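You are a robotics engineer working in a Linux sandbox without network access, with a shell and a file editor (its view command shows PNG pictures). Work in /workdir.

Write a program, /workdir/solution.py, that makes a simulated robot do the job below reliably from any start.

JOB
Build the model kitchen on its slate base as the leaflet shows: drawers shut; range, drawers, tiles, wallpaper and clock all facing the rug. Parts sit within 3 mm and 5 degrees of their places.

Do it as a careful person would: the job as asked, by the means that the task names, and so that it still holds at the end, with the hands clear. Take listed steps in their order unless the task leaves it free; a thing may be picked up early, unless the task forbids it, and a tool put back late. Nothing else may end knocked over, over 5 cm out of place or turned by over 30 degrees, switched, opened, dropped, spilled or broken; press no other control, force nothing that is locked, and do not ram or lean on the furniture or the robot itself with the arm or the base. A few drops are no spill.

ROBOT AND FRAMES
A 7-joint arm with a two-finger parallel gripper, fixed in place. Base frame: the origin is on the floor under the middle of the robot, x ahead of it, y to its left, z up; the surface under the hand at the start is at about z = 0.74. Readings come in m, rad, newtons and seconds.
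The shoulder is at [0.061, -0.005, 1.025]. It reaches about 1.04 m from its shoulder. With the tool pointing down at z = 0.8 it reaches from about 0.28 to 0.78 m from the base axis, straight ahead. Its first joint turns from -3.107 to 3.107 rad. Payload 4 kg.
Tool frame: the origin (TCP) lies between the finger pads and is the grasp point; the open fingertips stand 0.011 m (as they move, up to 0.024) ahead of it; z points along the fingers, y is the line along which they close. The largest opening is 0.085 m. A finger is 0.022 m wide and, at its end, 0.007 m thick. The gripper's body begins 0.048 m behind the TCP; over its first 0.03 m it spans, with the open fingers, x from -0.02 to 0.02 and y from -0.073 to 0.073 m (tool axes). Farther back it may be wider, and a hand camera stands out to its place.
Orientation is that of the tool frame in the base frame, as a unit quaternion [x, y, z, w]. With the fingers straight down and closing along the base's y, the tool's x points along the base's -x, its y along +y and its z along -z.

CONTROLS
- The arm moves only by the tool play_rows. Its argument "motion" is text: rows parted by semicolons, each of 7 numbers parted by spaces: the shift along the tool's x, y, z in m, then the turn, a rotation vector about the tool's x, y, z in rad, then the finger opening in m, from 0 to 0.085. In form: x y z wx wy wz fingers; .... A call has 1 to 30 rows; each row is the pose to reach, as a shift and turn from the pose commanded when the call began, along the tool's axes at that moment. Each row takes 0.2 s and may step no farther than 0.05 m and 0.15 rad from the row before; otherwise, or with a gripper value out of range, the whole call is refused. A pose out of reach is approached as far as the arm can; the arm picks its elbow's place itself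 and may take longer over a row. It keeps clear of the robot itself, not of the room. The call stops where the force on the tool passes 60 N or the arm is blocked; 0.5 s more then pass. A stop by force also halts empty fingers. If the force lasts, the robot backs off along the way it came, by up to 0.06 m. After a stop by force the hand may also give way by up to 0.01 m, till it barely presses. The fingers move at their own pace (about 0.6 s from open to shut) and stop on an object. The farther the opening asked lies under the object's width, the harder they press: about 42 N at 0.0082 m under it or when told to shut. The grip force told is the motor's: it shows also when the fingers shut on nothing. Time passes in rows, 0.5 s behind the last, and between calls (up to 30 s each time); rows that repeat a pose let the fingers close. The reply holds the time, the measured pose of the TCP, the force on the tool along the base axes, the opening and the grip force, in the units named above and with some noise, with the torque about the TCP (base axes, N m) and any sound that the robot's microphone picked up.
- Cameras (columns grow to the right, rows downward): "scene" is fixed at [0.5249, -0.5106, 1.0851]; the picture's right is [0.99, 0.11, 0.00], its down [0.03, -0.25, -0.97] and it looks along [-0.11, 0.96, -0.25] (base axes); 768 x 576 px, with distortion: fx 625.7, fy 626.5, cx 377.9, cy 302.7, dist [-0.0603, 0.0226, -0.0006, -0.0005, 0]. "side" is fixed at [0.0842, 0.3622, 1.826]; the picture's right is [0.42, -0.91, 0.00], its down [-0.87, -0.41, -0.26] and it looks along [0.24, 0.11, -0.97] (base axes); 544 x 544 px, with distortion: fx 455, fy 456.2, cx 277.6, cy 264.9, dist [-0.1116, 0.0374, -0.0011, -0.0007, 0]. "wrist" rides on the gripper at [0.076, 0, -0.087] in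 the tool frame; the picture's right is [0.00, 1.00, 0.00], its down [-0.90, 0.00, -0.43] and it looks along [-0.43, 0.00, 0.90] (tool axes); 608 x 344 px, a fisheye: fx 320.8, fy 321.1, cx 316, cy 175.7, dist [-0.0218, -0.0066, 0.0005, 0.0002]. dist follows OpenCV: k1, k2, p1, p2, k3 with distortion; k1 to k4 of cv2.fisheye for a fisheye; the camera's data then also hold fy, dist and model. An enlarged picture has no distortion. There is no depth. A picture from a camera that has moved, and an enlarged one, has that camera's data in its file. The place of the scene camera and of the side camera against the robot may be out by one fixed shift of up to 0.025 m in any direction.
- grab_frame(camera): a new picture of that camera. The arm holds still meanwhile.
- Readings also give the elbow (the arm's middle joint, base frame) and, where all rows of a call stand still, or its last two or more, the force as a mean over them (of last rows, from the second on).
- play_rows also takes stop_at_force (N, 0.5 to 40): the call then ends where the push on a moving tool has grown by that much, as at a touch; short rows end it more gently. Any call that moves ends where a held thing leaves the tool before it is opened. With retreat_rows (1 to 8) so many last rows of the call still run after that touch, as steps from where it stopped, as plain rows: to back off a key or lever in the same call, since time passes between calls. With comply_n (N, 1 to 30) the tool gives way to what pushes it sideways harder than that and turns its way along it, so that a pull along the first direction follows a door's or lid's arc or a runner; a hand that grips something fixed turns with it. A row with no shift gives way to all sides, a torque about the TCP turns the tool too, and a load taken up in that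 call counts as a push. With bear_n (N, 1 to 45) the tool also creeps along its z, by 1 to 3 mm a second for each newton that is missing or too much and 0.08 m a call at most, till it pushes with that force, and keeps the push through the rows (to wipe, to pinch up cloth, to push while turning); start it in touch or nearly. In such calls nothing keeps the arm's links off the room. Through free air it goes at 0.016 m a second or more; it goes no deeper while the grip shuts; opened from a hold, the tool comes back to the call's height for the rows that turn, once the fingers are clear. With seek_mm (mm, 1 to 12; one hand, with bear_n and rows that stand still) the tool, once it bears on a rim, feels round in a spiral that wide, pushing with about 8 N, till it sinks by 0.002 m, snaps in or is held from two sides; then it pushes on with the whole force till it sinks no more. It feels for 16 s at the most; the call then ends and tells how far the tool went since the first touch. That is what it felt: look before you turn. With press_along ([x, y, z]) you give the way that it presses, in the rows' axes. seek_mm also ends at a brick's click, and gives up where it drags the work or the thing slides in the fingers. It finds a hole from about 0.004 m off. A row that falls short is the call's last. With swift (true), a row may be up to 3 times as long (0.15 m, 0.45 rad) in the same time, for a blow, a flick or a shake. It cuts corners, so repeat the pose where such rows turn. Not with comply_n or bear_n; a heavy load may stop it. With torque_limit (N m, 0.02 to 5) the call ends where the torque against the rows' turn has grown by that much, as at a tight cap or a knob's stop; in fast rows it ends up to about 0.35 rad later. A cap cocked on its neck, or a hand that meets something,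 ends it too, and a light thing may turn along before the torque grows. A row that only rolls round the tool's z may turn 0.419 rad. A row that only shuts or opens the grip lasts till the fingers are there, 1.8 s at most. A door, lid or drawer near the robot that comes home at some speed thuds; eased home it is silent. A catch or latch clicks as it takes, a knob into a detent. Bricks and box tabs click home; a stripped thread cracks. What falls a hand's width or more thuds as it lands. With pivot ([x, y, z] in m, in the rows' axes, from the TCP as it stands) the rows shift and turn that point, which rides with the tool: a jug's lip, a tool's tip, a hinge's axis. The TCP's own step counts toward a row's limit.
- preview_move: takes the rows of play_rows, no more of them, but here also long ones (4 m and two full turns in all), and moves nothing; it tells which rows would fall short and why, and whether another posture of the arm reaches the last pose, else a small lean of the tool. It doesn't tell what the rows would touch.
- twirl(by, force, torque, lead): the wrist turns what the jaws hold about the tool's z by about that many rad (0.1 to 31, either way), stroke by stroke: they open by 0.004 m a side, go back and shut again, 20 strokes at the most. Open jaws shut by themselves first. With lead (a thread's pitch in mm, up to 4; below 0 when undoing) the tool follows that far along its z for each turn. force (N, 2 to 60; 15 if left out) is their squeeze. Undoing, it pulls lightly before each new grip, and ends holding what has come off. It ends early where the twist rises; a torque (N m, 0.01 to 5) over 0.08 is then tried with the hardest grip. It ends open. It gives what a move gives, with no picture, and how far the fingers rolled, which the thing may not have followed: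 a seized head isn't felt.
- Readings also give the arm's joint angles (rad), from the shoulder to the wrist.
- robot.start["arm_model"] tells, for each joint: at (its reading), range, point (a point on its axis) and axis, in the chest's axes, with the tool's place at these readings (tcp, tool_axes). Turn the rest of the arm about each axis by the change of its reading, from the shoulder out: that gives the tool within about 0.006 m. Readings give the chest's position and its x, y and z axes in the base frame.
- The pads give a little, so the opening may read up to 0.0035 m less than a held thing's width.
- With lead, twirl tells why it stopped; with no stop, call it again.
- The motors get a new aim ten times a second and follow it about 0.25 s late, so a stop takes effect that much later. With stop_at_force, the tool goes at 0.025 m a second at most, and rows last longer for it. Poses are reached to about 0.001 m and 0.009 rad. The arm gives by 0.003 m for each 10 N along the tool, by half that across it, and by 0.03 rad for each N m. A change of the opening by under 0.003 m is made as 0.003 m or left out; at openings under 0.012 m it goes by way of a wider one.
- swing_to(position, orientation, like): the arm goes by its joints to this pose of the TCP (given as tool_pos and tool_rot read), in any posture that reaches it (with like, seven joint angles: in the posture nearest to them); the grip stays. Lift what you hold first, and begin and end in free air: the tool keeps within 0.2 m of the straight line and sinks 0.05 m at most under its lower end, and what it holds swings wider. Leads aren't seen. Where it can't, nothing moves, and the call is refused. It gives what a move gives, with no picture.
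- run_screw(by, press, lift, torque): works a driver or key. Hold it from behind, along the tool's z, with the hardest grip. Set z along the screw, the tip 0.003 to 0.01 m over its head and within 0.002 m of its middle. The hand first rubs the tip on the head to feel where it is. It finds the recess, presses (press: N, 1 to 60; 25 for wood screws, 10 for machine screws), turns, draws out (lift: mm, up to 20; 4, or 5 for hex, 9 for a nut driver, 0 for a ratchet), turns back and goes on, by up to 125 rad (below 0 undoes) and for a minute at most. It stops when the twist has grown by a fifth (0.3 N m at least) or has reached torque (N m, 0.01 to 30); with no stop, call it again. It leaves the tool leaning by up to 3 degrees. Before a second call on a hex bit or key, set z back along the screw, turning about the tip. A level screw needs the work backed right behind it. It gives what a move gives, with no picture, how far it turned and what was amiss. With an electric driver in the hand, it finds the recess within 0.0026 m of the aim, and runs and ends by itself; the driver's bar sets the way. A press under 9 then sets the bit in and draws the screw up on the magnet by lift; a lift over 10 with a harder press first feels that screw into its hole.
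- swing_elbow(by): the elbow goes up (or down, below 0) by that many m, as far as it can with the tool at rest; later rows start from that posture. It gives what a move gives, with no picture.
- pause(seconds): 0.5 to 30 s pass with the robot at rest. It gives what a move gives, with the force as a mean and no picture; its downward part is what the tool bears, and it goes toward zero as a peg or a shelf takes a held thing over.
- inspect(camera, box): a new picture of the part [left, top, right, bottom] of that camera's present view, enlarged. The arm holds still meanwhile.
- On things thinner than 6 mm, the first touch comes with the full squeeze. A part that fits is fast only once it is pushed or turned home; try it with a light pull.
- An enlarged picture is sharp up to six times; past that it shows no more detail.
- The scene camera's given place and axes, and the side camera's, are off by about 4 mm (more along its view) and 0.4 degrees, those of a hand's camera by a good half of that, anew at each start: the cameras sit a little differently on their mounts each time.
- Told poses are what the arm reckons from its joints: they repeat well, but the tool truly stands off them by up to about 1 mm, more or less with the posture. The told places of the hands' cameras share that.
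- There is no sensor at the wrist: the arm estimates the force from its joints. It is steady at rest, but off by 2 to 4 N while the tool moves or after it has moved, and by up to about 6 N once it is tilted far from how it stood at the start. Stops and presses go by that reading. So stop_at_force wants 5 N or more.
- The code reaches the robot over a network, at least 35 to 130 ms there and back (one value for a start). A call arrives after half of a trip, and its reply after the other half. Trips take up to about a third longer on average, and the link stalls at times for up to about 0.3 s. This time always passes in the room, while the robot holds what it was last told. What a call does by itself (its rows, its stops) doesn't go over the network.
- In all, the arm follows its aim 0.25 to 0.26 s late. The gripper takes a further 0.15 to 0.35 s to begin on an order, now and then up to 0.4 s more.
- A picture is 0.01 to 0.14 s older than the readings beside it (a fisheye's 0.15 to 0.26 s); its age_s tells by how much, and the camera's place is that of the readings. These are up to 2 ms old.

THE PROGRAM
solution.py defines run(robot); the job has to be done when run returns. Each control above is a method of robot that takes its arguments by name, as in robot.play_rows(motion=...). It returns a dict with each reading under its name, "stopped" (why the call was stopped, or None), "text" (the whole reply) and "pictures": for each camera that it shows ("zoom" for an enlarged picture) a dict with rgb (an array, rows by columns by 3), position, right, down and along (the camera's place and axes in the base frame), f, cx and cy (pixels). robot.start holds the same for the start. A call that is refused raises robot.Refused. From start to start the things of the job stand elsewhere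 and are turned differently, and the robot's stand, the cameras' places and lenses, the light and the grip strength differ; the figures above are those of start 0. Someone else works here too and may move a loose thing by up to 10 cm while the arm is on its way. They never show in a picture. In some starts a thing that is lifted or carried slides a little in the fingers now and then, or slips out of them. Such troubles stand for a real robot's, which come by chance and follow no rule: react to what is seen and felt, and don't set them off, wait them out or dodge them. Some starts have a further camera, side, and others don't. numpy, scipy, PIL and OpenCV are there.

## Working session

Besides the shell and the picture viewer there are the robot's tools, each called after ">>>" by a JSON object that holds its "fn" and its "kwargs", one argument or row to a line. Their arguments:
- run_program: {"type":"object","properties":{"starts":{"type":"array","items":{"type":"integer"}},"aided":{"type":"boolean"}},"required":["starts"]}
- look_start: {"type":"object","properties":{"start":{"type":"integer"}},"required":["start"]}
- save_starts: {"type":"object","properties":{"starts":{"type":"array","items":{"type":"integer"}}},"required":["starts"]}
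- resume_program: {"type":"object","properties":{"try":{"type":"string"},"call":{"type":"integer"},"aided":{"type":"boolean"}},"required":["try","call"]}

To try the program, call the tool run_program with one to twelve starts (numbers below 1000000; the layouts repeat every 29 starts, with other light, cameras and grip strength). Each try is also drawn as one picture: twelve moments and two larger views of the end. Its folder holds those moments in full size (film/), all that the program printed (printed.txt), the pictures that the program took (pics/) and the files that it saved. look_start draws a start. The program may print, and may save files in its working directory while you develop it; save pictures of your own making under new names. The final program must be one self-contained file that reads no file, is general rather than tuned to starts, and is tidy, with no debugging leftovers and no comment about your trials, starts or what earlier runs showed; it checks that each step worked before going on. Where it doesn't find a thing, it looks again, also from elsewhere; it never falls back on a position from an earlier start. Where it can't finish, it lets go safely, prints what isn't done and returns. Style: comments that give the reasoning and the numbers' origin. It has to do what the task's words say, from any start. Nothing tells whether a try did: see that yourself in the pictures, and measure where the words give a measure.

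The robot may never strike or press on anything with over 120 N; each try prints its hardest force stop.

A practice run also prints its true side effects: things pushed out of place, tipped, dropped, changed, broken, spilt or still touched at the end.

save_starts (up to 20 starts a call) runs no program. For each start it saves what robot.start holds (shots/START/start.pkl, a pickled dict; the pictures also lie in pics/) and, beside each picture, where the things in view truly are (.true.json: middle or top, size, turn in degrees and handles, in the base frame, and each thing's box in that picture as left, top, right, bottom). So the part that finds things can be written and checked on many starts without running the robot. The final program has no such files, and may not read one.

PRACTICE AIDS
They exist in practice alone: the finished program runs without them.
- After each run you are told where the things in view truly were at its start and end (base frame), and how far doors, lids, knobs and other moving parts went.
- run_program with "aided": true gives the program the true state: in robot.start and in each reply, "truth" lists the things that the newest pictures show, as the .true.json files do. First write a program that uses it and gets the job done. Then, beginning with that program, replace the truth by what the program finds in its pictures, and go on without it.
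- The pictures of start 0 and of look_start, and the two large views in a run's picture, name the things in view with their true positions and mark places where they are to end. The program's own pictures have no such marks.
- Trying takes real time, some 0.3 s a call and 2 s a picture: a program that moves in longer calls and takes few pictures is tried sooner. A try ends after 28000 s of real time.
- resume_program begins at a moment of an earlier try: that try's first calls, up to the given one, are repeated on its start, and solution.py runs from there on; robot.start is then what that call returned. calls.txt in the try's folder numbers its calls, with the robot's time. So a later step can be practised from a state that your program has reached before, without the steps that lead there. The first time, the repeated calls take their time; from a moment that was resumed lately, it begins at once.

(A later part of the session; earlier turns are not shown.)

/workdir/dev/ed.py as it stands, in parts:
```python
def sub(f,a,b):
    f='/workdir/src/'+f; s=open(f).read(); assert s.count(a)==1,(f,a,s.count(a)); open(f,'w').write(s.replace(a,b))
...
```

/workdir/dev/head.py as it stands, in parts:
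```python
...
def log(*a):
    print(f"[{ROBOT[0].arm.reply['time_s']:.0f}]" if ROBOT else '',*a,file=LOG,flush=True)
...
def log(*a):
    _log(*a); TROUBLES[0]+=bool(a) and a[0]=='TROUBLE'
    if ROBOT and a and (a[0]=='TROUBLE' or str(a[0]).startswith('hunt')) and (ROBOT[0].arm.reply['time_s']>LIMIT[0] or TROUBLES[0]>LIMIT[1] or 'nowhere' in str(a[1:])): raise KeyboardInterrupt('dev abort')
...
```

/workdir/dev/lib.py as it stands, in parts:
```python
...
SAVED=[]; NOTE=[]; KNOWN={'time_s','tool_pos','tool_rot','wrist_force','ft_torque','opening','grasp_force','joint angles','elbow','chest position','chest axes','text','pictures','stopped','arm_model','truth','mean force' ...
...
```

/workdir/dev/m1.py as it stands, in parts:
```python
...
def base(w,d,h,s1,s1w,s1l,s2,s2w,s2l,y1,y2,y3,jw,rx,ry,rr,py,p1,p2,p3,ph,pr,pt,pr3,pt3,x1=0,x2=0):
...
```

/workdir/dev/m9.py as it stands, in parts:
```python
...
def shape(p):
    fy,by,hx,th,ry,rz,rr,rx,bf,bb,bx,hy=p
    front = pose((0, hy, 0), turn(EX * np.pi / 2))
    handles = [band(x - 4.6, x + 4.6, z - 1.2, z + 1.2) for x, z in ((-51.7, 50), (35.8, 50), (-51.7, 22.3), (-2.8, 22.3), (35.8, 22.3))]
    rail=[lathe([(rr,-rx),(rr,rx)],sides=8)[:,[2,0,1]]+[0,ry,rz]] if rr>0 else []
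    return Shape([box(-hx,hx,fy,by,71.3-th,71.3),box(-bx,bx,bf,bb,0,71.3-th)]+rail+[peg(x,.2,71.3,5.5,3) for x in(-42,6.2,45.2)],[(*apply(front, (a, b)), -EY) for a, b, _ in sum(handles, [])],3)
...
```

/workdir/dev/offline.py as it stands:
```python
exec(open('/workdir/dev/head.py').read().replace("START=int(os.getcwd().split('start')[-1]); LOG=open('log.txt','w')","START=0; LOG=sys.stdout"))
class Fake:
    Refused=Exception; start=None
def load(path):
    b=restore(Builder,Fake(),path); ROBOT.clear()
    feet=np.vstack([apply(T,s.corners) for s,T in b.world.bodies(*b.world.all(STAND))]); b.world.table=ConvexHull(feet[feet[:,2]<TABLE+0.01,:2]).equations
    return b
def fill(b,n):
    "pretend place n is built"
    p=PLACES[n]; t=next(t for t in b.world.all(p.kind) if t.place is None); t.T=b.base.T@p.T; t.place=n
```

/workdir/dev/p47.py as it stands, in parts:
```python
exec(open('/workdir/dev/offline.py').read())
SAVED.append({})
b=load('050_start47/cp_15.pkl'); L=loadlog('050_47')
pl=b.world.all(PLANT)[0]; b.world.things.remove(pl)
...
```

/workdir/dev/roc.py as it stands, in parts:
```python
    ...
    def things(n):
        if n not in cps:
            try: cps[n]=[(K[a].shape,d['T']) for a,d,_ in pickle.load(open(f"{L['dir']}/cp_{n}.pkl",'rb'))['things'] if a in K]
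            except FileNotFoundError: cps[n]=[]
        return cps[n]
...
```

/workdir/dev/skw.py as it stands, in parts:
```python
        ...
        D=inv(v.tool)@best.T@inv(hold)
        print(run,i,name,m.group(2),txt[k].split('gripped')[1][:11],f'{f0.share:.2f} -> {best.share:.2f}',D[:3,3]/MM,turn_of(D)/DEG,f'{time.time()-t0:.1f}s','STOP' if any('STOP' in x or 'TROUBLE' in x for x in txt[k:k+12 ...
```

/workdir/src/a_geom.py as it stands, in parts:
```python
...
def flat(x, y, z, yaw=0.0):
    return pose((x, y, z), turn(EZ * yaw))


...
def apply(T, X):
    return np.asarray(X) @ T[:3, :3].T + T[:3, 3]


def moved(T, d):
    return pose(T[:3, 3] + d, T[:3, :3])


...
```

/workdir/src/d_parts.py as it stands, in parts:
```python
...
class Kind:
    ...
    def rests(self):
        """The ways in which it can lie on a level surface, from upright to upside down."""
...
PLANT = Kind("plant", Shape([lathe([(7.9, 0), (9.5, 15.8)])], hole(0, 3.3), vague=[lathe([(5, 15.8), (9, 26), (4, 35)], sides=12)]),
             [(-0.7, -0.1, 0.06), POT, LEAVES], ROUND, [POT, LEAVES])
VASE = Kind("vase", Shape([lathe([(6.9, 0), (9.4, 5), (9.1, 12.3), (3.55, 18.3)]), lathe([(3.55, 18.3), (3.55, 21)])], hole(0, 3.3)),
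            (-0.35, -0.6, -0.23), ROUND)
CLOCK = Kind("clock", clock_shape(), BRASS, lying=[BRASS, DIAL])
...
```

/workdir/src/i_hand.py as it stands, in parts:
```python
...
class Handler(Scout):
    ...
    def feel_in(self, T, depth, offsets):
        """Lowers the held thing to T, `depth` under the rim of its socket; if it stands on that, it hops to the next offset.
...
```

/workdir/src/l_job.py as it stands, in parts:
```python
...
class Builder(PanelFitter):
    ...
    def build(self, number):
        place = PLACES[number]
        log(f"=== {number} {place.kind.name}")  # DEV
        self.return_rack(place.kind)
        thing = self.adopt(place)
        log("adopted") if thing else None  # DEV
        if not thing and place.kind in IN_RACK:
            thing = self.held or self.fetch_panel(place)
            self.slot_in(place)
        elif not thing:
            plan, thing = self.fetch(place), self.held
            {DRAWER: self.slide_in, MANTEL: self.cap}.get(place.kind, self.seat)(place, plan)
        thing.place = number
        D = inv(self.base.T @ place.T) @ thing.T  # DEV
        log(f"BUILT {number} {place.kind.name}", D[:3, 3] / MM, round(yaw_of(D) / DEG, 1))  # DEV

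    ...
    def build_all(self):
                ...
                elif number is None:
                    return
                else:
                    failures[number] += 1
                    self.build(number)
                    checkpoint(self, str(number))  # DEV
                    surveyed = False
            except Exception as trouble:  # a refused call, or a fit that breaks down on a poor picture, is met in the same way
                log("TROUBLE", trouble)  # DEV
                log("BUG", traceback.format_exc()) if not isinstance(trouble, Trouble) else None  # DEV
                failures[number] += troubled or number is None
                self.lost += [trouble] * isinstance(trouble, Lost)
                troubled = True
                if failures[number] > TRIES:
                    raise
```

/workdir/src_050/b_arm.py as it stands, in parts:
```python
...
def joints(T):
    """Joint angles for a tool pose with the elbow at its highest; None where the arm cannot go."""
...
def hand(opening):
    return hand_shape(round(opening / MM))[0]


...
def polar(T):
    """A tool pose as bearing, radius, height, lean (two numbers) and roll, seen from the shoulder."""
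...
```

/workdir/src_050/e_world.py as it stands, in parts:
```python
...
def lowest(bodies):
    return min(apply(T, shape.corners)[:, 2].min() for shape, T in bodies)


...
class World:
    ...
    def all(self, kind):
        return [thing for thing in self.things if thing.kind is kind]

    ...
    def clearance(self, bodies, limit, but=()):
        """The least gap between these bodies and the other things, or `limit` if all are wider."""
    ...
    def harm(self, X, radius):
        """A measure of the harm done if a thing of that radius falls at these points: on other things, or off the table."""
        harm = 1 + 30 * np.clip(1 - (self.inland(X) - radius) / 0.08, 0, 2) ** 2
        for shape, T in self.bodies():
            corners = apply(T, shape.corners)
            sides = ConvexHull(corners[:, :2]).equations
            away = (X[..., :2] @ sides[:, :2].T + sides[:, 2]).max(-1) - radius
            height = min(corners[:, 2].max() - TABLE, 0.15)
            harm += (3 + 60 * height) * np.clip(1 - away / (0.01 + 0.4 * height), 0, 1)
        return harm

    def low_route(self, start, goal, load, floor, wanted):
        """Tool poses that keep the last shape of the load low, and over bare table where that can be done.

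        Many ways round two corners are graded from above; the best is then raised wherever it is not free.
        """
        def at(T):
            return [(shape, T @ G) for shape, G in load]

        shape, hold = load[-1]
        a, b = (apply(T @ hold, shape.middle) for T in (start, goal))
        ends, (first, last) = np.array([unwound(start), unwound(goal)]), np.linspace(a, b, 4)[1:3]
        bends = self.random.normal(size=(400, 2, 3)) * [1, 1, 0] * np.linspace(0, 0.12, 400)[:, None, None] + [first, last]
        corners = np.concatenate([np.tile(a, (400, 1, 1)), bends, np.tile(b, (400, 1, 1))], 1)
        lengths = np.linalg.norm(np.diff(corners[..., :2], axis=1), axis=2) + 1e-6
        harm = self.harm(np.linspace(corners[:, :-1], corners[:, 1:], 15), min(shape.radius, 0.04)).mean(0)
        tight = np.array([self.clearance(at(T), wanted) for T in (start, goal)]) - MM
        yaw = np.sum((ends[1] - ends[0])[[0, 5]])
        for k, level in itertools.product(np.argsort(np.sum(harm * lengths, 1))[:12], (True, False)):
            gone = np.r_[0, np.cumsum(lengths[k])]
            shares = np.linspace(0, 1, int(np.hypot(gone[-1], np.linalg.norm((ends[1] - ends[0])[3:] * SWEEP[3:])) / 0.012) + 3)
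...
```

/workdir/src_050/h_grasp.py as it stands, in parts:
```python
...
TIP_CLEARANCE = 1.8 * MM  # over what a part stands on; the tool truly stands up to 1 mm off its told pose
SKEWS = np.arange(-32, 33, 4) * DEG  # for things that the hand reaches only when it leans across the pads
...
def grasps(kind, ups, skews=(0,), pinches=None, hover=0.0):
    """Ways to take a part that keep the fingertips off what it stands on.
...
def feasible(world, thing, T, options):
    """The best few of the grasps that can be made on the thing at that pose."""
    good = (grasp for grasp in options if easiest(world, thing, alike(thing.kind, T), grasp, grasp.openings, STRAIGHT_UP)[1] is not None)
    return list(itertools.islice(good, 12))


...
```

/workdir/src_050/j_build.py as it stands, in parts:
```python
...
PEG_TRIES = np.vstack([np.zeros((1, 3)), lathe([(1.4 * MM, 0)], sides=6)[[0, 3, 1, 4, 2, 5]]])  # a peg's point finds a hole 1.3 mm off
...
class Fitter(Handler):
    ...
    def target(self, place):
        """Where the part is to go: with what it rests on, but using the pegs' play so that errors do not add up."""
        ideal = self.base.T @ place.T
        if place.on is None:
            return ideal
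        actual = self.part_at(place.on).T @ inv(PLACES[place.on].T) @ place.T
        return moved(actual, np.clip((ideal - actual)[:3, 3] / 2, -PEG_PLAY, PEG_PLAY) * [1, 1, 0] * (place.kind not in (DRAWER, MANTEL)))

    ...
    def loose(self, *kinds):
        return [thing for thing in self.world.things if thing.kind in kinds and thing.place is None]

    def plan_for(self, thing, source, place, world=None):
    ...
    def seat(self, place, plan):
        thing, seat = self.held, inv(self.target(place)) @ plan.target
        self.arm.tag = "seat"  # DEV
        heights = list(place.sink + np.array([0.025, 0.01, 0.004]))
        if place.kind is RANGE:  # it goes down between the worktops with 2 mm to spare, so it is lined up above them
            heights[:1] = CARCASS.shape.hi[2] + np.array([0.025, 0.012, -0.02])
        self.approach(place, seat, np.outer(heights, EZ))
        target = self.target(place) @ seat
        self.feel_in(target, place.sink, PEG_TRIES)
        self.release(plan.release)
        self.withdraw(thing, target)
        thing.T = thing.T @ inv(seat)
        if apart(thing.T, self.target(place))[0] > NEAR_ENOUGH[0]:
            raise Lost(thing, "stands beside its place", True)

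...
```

View /workdir/view/a.png

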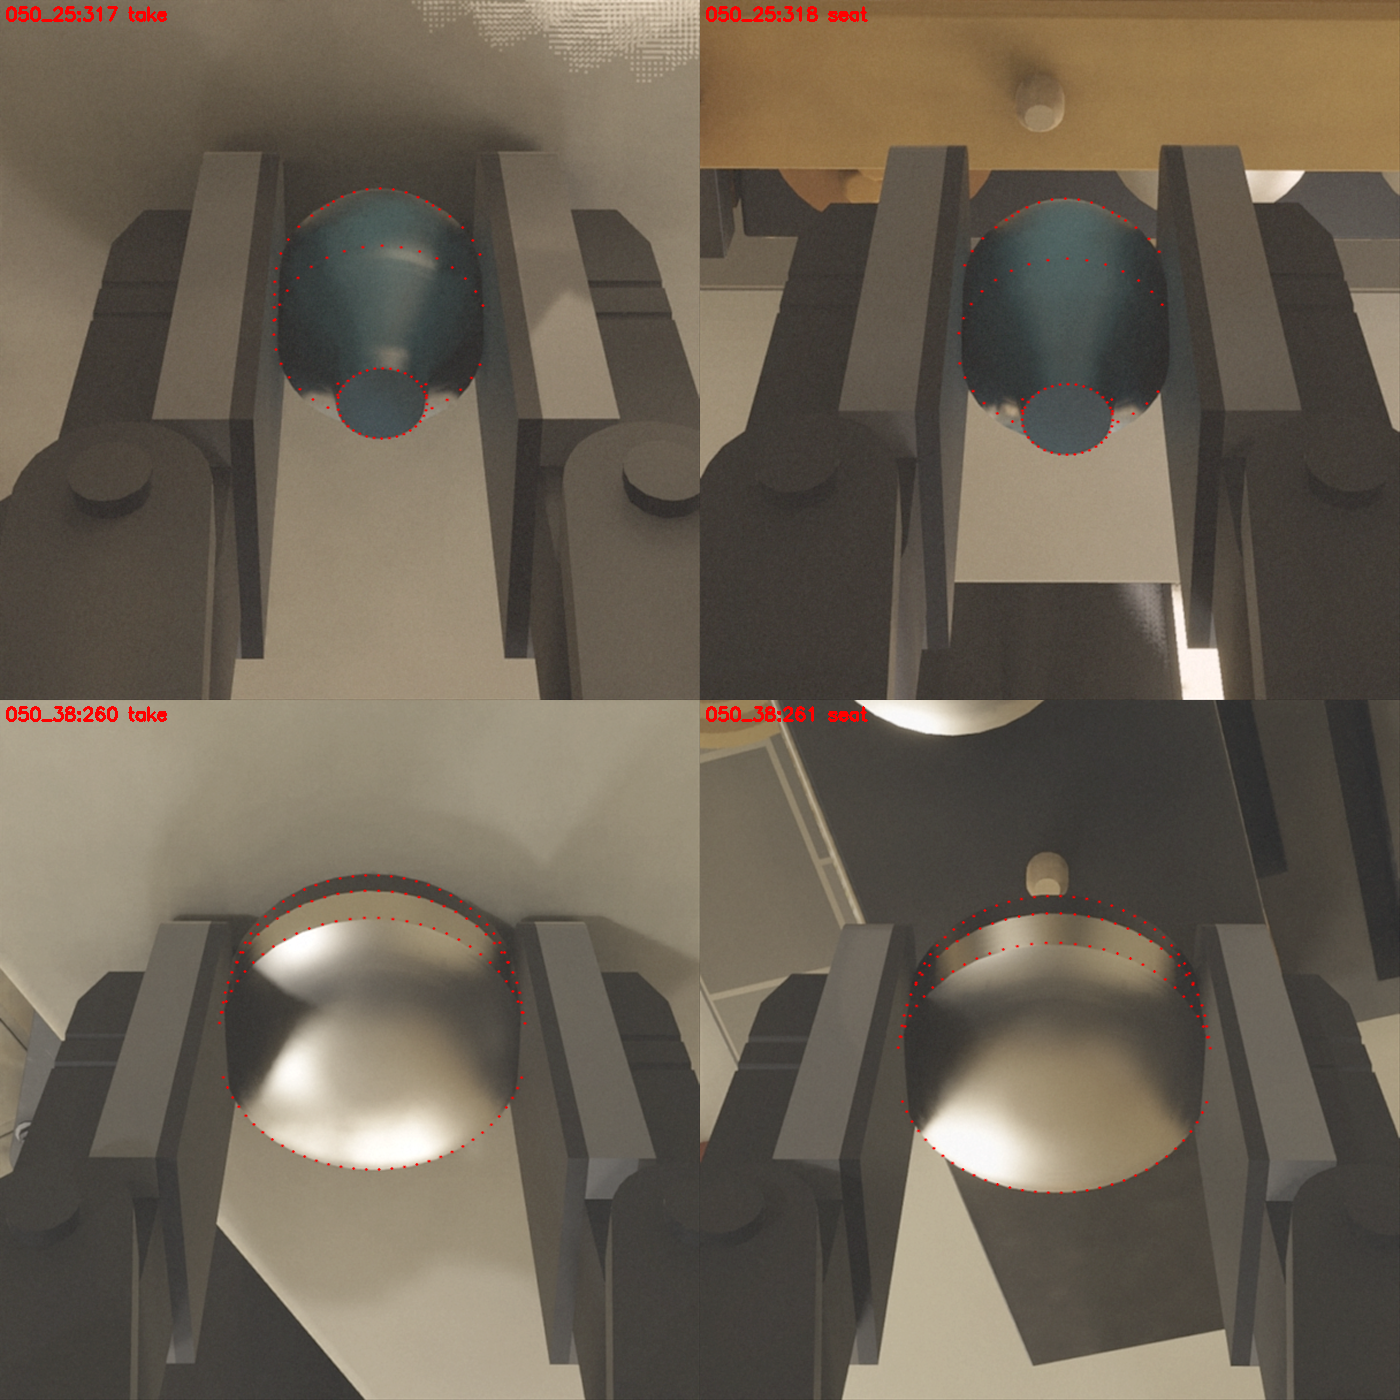

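```bash
cd /workdir; cat > /tmp/e3.py <<'EOF'
exec(open('/workdir/dev/ed.py').read())
sub('j_build.py','''        self.feel_in(target, place.sink, PEG_TRIES)
''','''        # A round part can creep up the pads until their tips touch down first; it then drops the rest of the way.
        proud = lowest([(thing.shape, target)]) - lowest([(hand(self.arm.opening), target @ inv(self.hold))]) + TIP_CLEARANCE
        proud = np.clip(proud, 0, place.sink - 2 * MM)
        self.feel_in(moved(target, EZ * proud), place.sink - proud, PEG_TRIES)
''')
EOF
python3 /tmp/e3.py; sed -n 75,140p src/h_grasp.py; sed -n '/^PINCHES/,/^}/p' src/d_parts.py; cat > dev/land.py <<'EOF'
exec(open('/workdir/dev/offline.py').read())
SAVED.append({})
rng=np.random.default_rng(1)
for run in sys.argv[1:]:
  b=load(run.replace('_','_start')+'/cp_15.pkl'); print(run,'base r',polar(b.base.T)[:2].round(2))
  for kind,x in ((PLANT,-64),(VASE,-20),(CLOCK,60)):
    th=b.world.all(kind)[0]; T0=th.T; row=[]
    for y,z in ((60,0),(85,-22),(105,-22),(-45,0),(20,76 if abs(x)>63 else 71.5),(0,76 if abs(x)>63 else 71.5)):
        s=''
        for rest,yaw in [(kind.rests[0],0),(kind.rests[1],0),(kind.rests[1],1.0),(kind.rests[1],1.57)]:
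            xx=x if z<70 else np.sign(x)*95
            th.T=b.base.T@flat(xx*MM,y*MM,(z if z<70 else 76)*MM,yaw)@rest
            if b.world.clearance([(th.shape,moved(th.T,EZ*MM))],0.002,[th])<0: s+='x'; continue
            s+='G' if feasible(b.world,th,th.T,grasps(kind,[th.T[2,:3]])) else 's' if feasible(b.world,th,th.T,grasps(kind,[th.T[2,:3]],SKEWS)) else '-'
        row.append(f'{y}:{s}')
    th.T=T0; print('  ',kind.name,*row,flush=True)
EOF
time python3 dev/land.py 050_47 050_25 050_55
```

```text
    source: np.ndarray  # the part's pose, turned to suit the grasp if it looks the same that way
    target: np.ndarray
    opening: float  # at the source
    release: float  # opening at the target


def easiest(world, thing, poses, grasp, openings, way):
    """Among these poses of the thing, the one where the grasp is easiest to make; `way` lists shifts that the hand comes by."""
    best = np.inf, None, None
    strains = [max(strain(moved(T @ grasp.G, shift)) for shift in (way[0], way[-1])) for T in poses]
    for k in np.argsort(strains):
        for number, opening in enumerate(openings):
            if strains[k] + 0.1 * number >= best[0]:
                break
            hands = [(hand(opening), moved(poses[k] @ grasp.G, shift)) for shift in way]
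            if lowest(hands) < TABLE + MM or min(gap(*body, thing.shape, poses[k], MM) for body in hands) < MM:
                continue
            hands.append((hand(grasp.width), hands[0][1]))
            room = world.clearance(hands, 10 * MM, [thing])
            cost = strains[k] + 0.1 * number + 0.6 * (1 - room / (10 * MM))
            if room > 1.2 * MM and cost < best[0]:
                best = cost, poses[k], opening
    return best


STRAIGHT_UP = np.outer([0, 0.012, 0.025, 0.04, 0.06, 0.085], EZ)


def feasible(world, thing, T, options):
    """The best few of the grasps that can be made on the thing at that pose."""
    good = (grasp for grasp in options if easiest(world, thing, alike(thing.kind, T), grasp, grasp.openings, STRAIGHT_UP)[1] is not None)
    return list(itertools.islice(good, 12))


def plan_move(world, thing, source, target, options, way=STRAIGHT_UP):
    """The best of the grasps that suits both ends, or None."""
    best = None
    for grasp in options:
        if best and grasp.cost >= best.cost:
            break
        first = easiest(world, thing, alike(thing.kind, source), grasp, grasp.openings, STRAIGHT_UP)
        if first[1] is None or best and grasp.cost + first[0] >= best.cost:
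            continue
        second = easiest(world, thing, alike(thing.kind, target), aligned(grasp), grasp.width + np.array([0.012, 0.006]), way)
        if second[1] is not None and not (best and grasp.cost + first[0] + second[0] >= best.cost):
            best = Plan(grasp.cost + first[0] + second[0], grasp, first[1], second[1], first[2], second[2])
    return best


def aligned(grasp):
    """The grasp as it is once the part has turned flat against the pads."""
    tip = pose(EZ * (fingertip(grasp.width) - 8 * MM))
    return grasp._replace(G=grasp.G @ tip @ spin(EX * -grasp.skew) @ inv(tip), skew=0.0)
PINCHES = {
    CARCASS: [(EX, box(-29, 29, -8, 8, 46, 66)), (EY, box(-8, 8, -23.5, 23.5, 45, 68)), (EX, box(-29, 29, -8, 8, 60, 68)),
              (EY, box(-8, 8, -23.5, 23.5, 61, 68)), (EX, box(-29, 29, -8, 8, 8, 28)), (EY, box(-8, 8, -23.5, 23.5, 2, 28))],
    DRAWER: [(EX, box(-27.3, 27.3, -23.5, -19.5, 2, 16)), (EY, box(-8, 8, -23.5, 23.5, 2, 15)), (EX, box(-24.6, 24.6, -4, 12, 2, 15))],
    WORKTOP: [(EX, box(-28.9, 28.9, -8, 8, 2, 7.6)), (EY, box(-8, 8, -25.4, 25.4, 2, 7.6))],
    RANGE: [(EY, box(x - 8, x + 8, -25.4, 25.4, *z)) for z in ((48, 70), (62, 70), (8, 30)) for x in (0, -35, 35)]
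           + [(EZ, box(x - 8, x + 8, -15, 15, 0, 71.3)) for x in (-18, 26)],
    SCONES: [(EX, box(-17, 17, -3, 3, 2, 9.5))],
    LID: [(EX, box(-15.5, 15.5, -3, 3, 3, 9))],
    MANTEL: [(EY, box(x - 8, x + 8, -9.9, 9.9, 5, 17.3)) for x in (0, -40, 40, -80, 80)] + [(EZ, box(2, 18, -7, 7, 0, 17.3))],
    PLANT: [(EX, box(-9.5, 9.5, -3, 3, 10, 15.8))],  # a cone creeps up the pads, so it starts near their tips
    VASE: [(EX, box(-9.4, 9.4, -3, 3, 4, 12))],
    CLOCK: [(EY, box(-8, 8, -6.85, 6.85, 2, 8.2)), (EX, box(-14.1, 14.1, -5, 5, 17, 25))],
}
050_47 base r [1.03 0.51]
   plant 60:---- 85:--x- 105:GGss -45:GG-s 20:Gx-- 0:GGsG
Still running in the background as job /tmp/bash_jobs.1000/db01fc44cd28 (pid 1578).
```

```bash
cd /workdir; kill -- -$(cat /tmp/bash_jobs.1000/db01fc44cd28/pid); nproc; cat > dev/land2.py <<'EOF'
exec(open('/workdir/dev/offline.py').read())
SAVED.append({})
b=load('050_start47/cp_15.pkl'); th=b.world.all(PLANT)[0]
for t in b.world.things:
    if t.kind in (LEAFLET,WALL,RACK,VASE,CLOCK): c=apply(inv(b.base.T)@t.T,t.shape.corners)/MM; print(t.kind.name,c.min(0),c.max(0))
for y,z in ((62,0),(85,-22)):
    th.T=b.base.T@flat(-0.064,y*MM,z*MM,np.pi)
    G=grasps(PLANT,[EZ]); print(y,len(G))
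    for g in sorted(G,key=lambda g:g.G[1,2]):
        T=th.T@g.G; Tb=inv(b.base.T)@T
        if Tb[1,0]<0 or Tb[1,2]>0.01: continue
        H=[(hand(g.openings[1]),T)]
        near=sorted((round(gap(*H[0],*o.body,0.02)/MM,1),o.kind.name) for o in b.world.things if o is not th)[:2]
        print('  ',np.round(np.degrees(np.arcsin(-Tb[1,2]))),round(g.cost,2),joints(T),joints(moved(T,EZ*.085)) is not None,near,round(gap(*H[0],*th.body,.01)/MM,1))
EOF
time python3 dev/land2.py
```

```text
2
rack [-353.05  144.89  -22.  ] [-164.51  246.62    1.5 ]
wallpaper wall [-380.41  196.5   -17.09] [-131.84  239.67  179.02]
leaflet [-110.8   200.81  -22.  ] [309.32 393.13 242.81]
vase [281.01  45.36 -22.  ] [299.81  64.16  -1.  ]
clock [379.    76.88 -22.  ] [409.26  96.12  12.95]
62 50
   -0.0 0.0 [ 1.11  0.91  0.    1.27 -0.    0.96 -0.32] True [(np.float64(-11.2), 'mantel'), (np.float64(-4.1), 'tile panel')] 4.5
   5.0 0.05 [ 1.09  0.97  0.    1.14 -0.03  1.12 -0.29] True [(np.float64(-8.2), 'mantel'), (np.float64(-0.6), 'tile panel')] 4.5
   10.0 0.1 [ 1.08  1.04  0.    0.99 -0.05  1.28 -0.27] True [(np.float64(-10.6), 'mantel'), (np.float64(1.0), 'tile panel')] 4.5
   15.0 0.16 [ 1.07  1.12  0.    0.83 -0.07  1.44 -0.26] True [(np.float64(-8.7), 'mantel'), (np.float64(4.0), 'tile panel')] 4.5
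   20.0 0.21 [ 1.06  1.22  0.    0.63 -0.09  1.63 -0.26] True [(np.float64(-3.1), 'mantel'), (np.float64(3.3), 'base')] 4.5
   25.0 0.26 None False [(np.float64(1.1), 'mantel'), (np.float64(2.5), 'base')] 4.5
   30.0 0.31 None False [(np.float64(2.0), 'base'), (np.float64(2.5), 'tile panel')] 4.5
   35.0 0.37 None False [(np.float64(1.7), 'tile panel'), (np.float64(2.3), 'base')] 4.5
   40.0 0.42 None False [(np.float64(1.2), 'tile panel'), (np.float64(2.7), 'base')] 4.5
   45.0 0.47 None False [(np.float64(-0.0), 'leaflet'), (np.float64(1.5), 'tile panel')] 4.5
   50.0 0.52 None False [(np.float64(-18.2), 'leaflet'), (np.float64(2.1), 'tile panel')] 4.5
   55.0 0.58 None False [(np.float64(-18.8), 'leaflet'), (np.float64(2.6), 'base')] 4.5
   60.0 0.63 None False [(np.float64(-8.9), 'leaflet'), (np.float64(2.0), 'base')] 4.5
85 50
   -0.0 0.0 [ 1.1   0.99  0.    1.18 -0.    0.98 -0.31] True [(np.float64(-10.1), 'tile panel'), (np.float64(-5.7), 'mantel')] 4.5
   5.0 0.05 [ 1.08  1.05  0.    1.03 -0.03  1.14 -0.28] True [(np.float64(-12.0), 'mantel'), (np.float64(-5.5), 'tile panel')] 4.5
   10.0 0.1 [ 1.07  1.13  0.    0.87 -0.05  1.31 -0.27] True [(np.float64(-1.3), 'base'), (np.float64(-1.3), 'mantel')] 4.5
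   15.0 0.16 [ 1.06  1.22  0.    0.68 -0.07  1.5  -0.26] True [(np.float64(-1.6), 'base'), (np.float64(6.5), 'mantel')] 4.5
   20.0 0.21 [ 1.05  1.35  0.    0.41 -0.09  1.72 -0.26] False [(np.float64(-1.9), 'base'), (np.float64(16.0), 'mantel')] 4.5
   25.0 0.26 None False [(np.float64(-2.1), 'base'), (np.float64(15.1), 'leaflet')] 4.5
   30.0 0.31 None False [(np.float64(-3.0), 'base'), (np.float64(7.3), 'leaflet')] 4.5
   35.0 0.37 None False [(np.float64(-3.8), 'base'), (np.float64(-1.4), 'leaflet')] 4.5
   40.0 0.42 None False [(np.float64(-4.4), 'base'), (np.float64(-1.2), 'leaflet')] 4.5
   45.0 0.47 None False [(np.float64(-21.1), 'leaflet'), (np.float64(-3.9), 'base')] 4.5
   50.0 0.52 None False [(np.float64(-21.6), 'leaflet'), (np.float64(-2.6), 'base')] 4.5
   55.0 0.58 None False [(np.float64(-8.8), 'leaflet'), (np.float64(-1.6), 'base')] 4.5
   60.0 0.63 None False [(np.float64(-9.2), 'leaflet'), (np.float64(-1.0), 'base')] 4.5
real	0m1.207s
user	0m1.108s
sys	0m0.146s
```

```bash
cd /workdir; cat > /tmp/e4.py <<'EOF'
exec(open('/workdir/dev/ed.py').read())
sub('e_world.py','''            harm += (3 + 60 * height) * np.clip(1 - away / (0.01 + 0.4 * height), 0, 1)
''','''            harm += (3 + 60 * height) * np.clip(1 - away / (0.01 + 0.4 * height), 0, 1)
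        for panel in self.all(TILES):  # the arm is too short to lean the hand in behind it
            x, y, _ = np.moveaxis(apply(inv(panel.T), X), -1, 0)
            harm += 300 * (np.abs(x) < 0.11) * (y > 0) * (y < 0.07)
''')
sub('e_world.py','''np.linspace(0, 0.12, 400)''','''np.linspace(0, 0.16, 400)''')
sub('l_job.py','''                log("TROUBLE", trouble)  # DEV
''','''                log("TROUBLE", trouble)  # DEV
                print(f"Setback: {trouble}.")
''')
sub('l_job.py','''        thing.place = number
''','''        thing.place = number
        print(f"Built in: {place.kind.name} ({number + 1} of {len(PLACES)}).")
''')
EOF
python3 /tmp/e4.py; tail -3 dev/head.py | cut -c1-300; grep -n "LIMIT" dev/*.py | cut -c1-120; cat > dev/rt.py <<'EOF'
exec(open('/workdir/dev/offline.py').read())
SAVED.append({})
for run in ('050_47','050_25','050_55','050_38'):
    b=load(run.replace('_','_start')+'/cp_15.pkl')
    for n in (16,17,18):
        th=b.loose(PLACES[n].kind)[0]; p=b.plan_for(th,th.T,PLACES[n])
        if not p: print('no plan'); continue
        b.world.things.remove(th); hold=inv(p.grasp.G); load_=[(hand(p.grasp.width),np.eye(4)),(th.shape,hold)]
        t0=time.time(); w=b.world.low_route(moved(p.source@p.grasp.G,EZ*.01),moved(p.target@p.grasp.G,EZ*.03),load_,CARRY,0.009)
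        print(run,th.kind.name,f'{time.time()-t0:.1f}s',w and [tuple(int(v) for v in apply(inv(b.base.T),(T@hold)[:3,3])/MM) for T in w[::-3][::-1]][-7:],w and len(w))
        th.T=p.target; th.place=n; b.world.things.append(th)
EOF
python3 dev/rt.py
```

```text
    _log(*a); TROUBLES[0]+=bool(a) and a[0]=='TROUBLE'
    if ROBOT and a and (a[0]=='TROUBLE' or str(a[0]).startswith('hunt')) and (ROBOT[0].arm.reply['time_s']>LIMIT[0] or TROUBLES[0]>LIMIT[1] or 'nowhere' in str(a[1:])): raise KeyboardInterrupt('dev abort')
LIMIT=[5000,14]
dev/head.py:60:    if ROBOT and a and (a[0]=='TROUBLE' or str(a[0]).startswith('hunt')) and (ROBOT[0].arm.reply['time_s'
dev/head.py:61:LIMIT=[5000,14]
050_47 plant 0.8s [(-124, 110, 81), (-141, 80, 56), (-159, 50, 66), (-156, 33, 96), (-121, 37, 136), (-87, 40, 141), (-64, 43, 153)] 40
050_47 vase 1.4s [(175, 44, 66), (141, 41, 126), (107, 39, 136), (72, 36, 141), (38, 38, 141), (4, 41, 141), (-18, 43, 153)] 29
050_47 clock 0.8s [(202, 62, -13), (180, 45, 26), (159, 29, 81), (132, 32, 136), (105, 36, 136), (78, 40, 141), (61, 43, 153)] 43
050_25 plant 1.5s [(73, -48, 36), (40, -58, 26), (12, -55, 31), (-8, -28, 96), (-29, -1, 111), (-50, 25, 141), (-64, 43, 153)] 40
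050_25 vase 1.4s [(107, -58, 31), (73, -56, 36), (40, -53, 36), (15, -38, 81), (2, -8, 106), (-10, 22, 141), (-19, 43, 153)] 28
050_25 clock 1.1s [(99, -62, 41), (92, -43, 76), (86, -25, 86), (79, -6, 96), (72, 12, 136), (65, 30, 141), (60, 43, 153)] 28
050_55 plant 1.8s [(117, 16, 136), (82, 15, 131), (47, 14, 126), (12, 13, 126), (-22, 12, 126), (-50, 24, 141), (-64, 43, 153)] 43
050_55 vase 1.4s [(169, 40, 76), (137, 29, 131), (103, 31, 136), (68, 33, 141), (34, 35, 141), (0, 37, 141), (-19, 43, 153)] 28
050_55 clock 1.3s [(168, 45, 51), (149, 43, 86), (130, 42, 136), (111, 41, 136), (92, 40, 141), (73, 42, 141), (60, 43, 153)] 37
050_38 plant 1.2s [(77, -76, 26), (45, -64, 26), (17, -47, 56), (-2, -20, 91), (-22, 7, 131), (-43, 33, 141), (-63, 44, 153)] 26
050_38 vase 1.7s [(150, 69, 101), (125, 48, 136), (99, 31, 136), (67, 35, 141), (35, 38, 141), (2, 41, 141), (-18, 43, 153)] 32
050_38 clock 0.9s [(201, 89, -13), (179, 72, 36), (157, 55, 81), (135, 40, 121), (107, 41, 136), (79, 42, 141), (61, 43, 153)] 30
```

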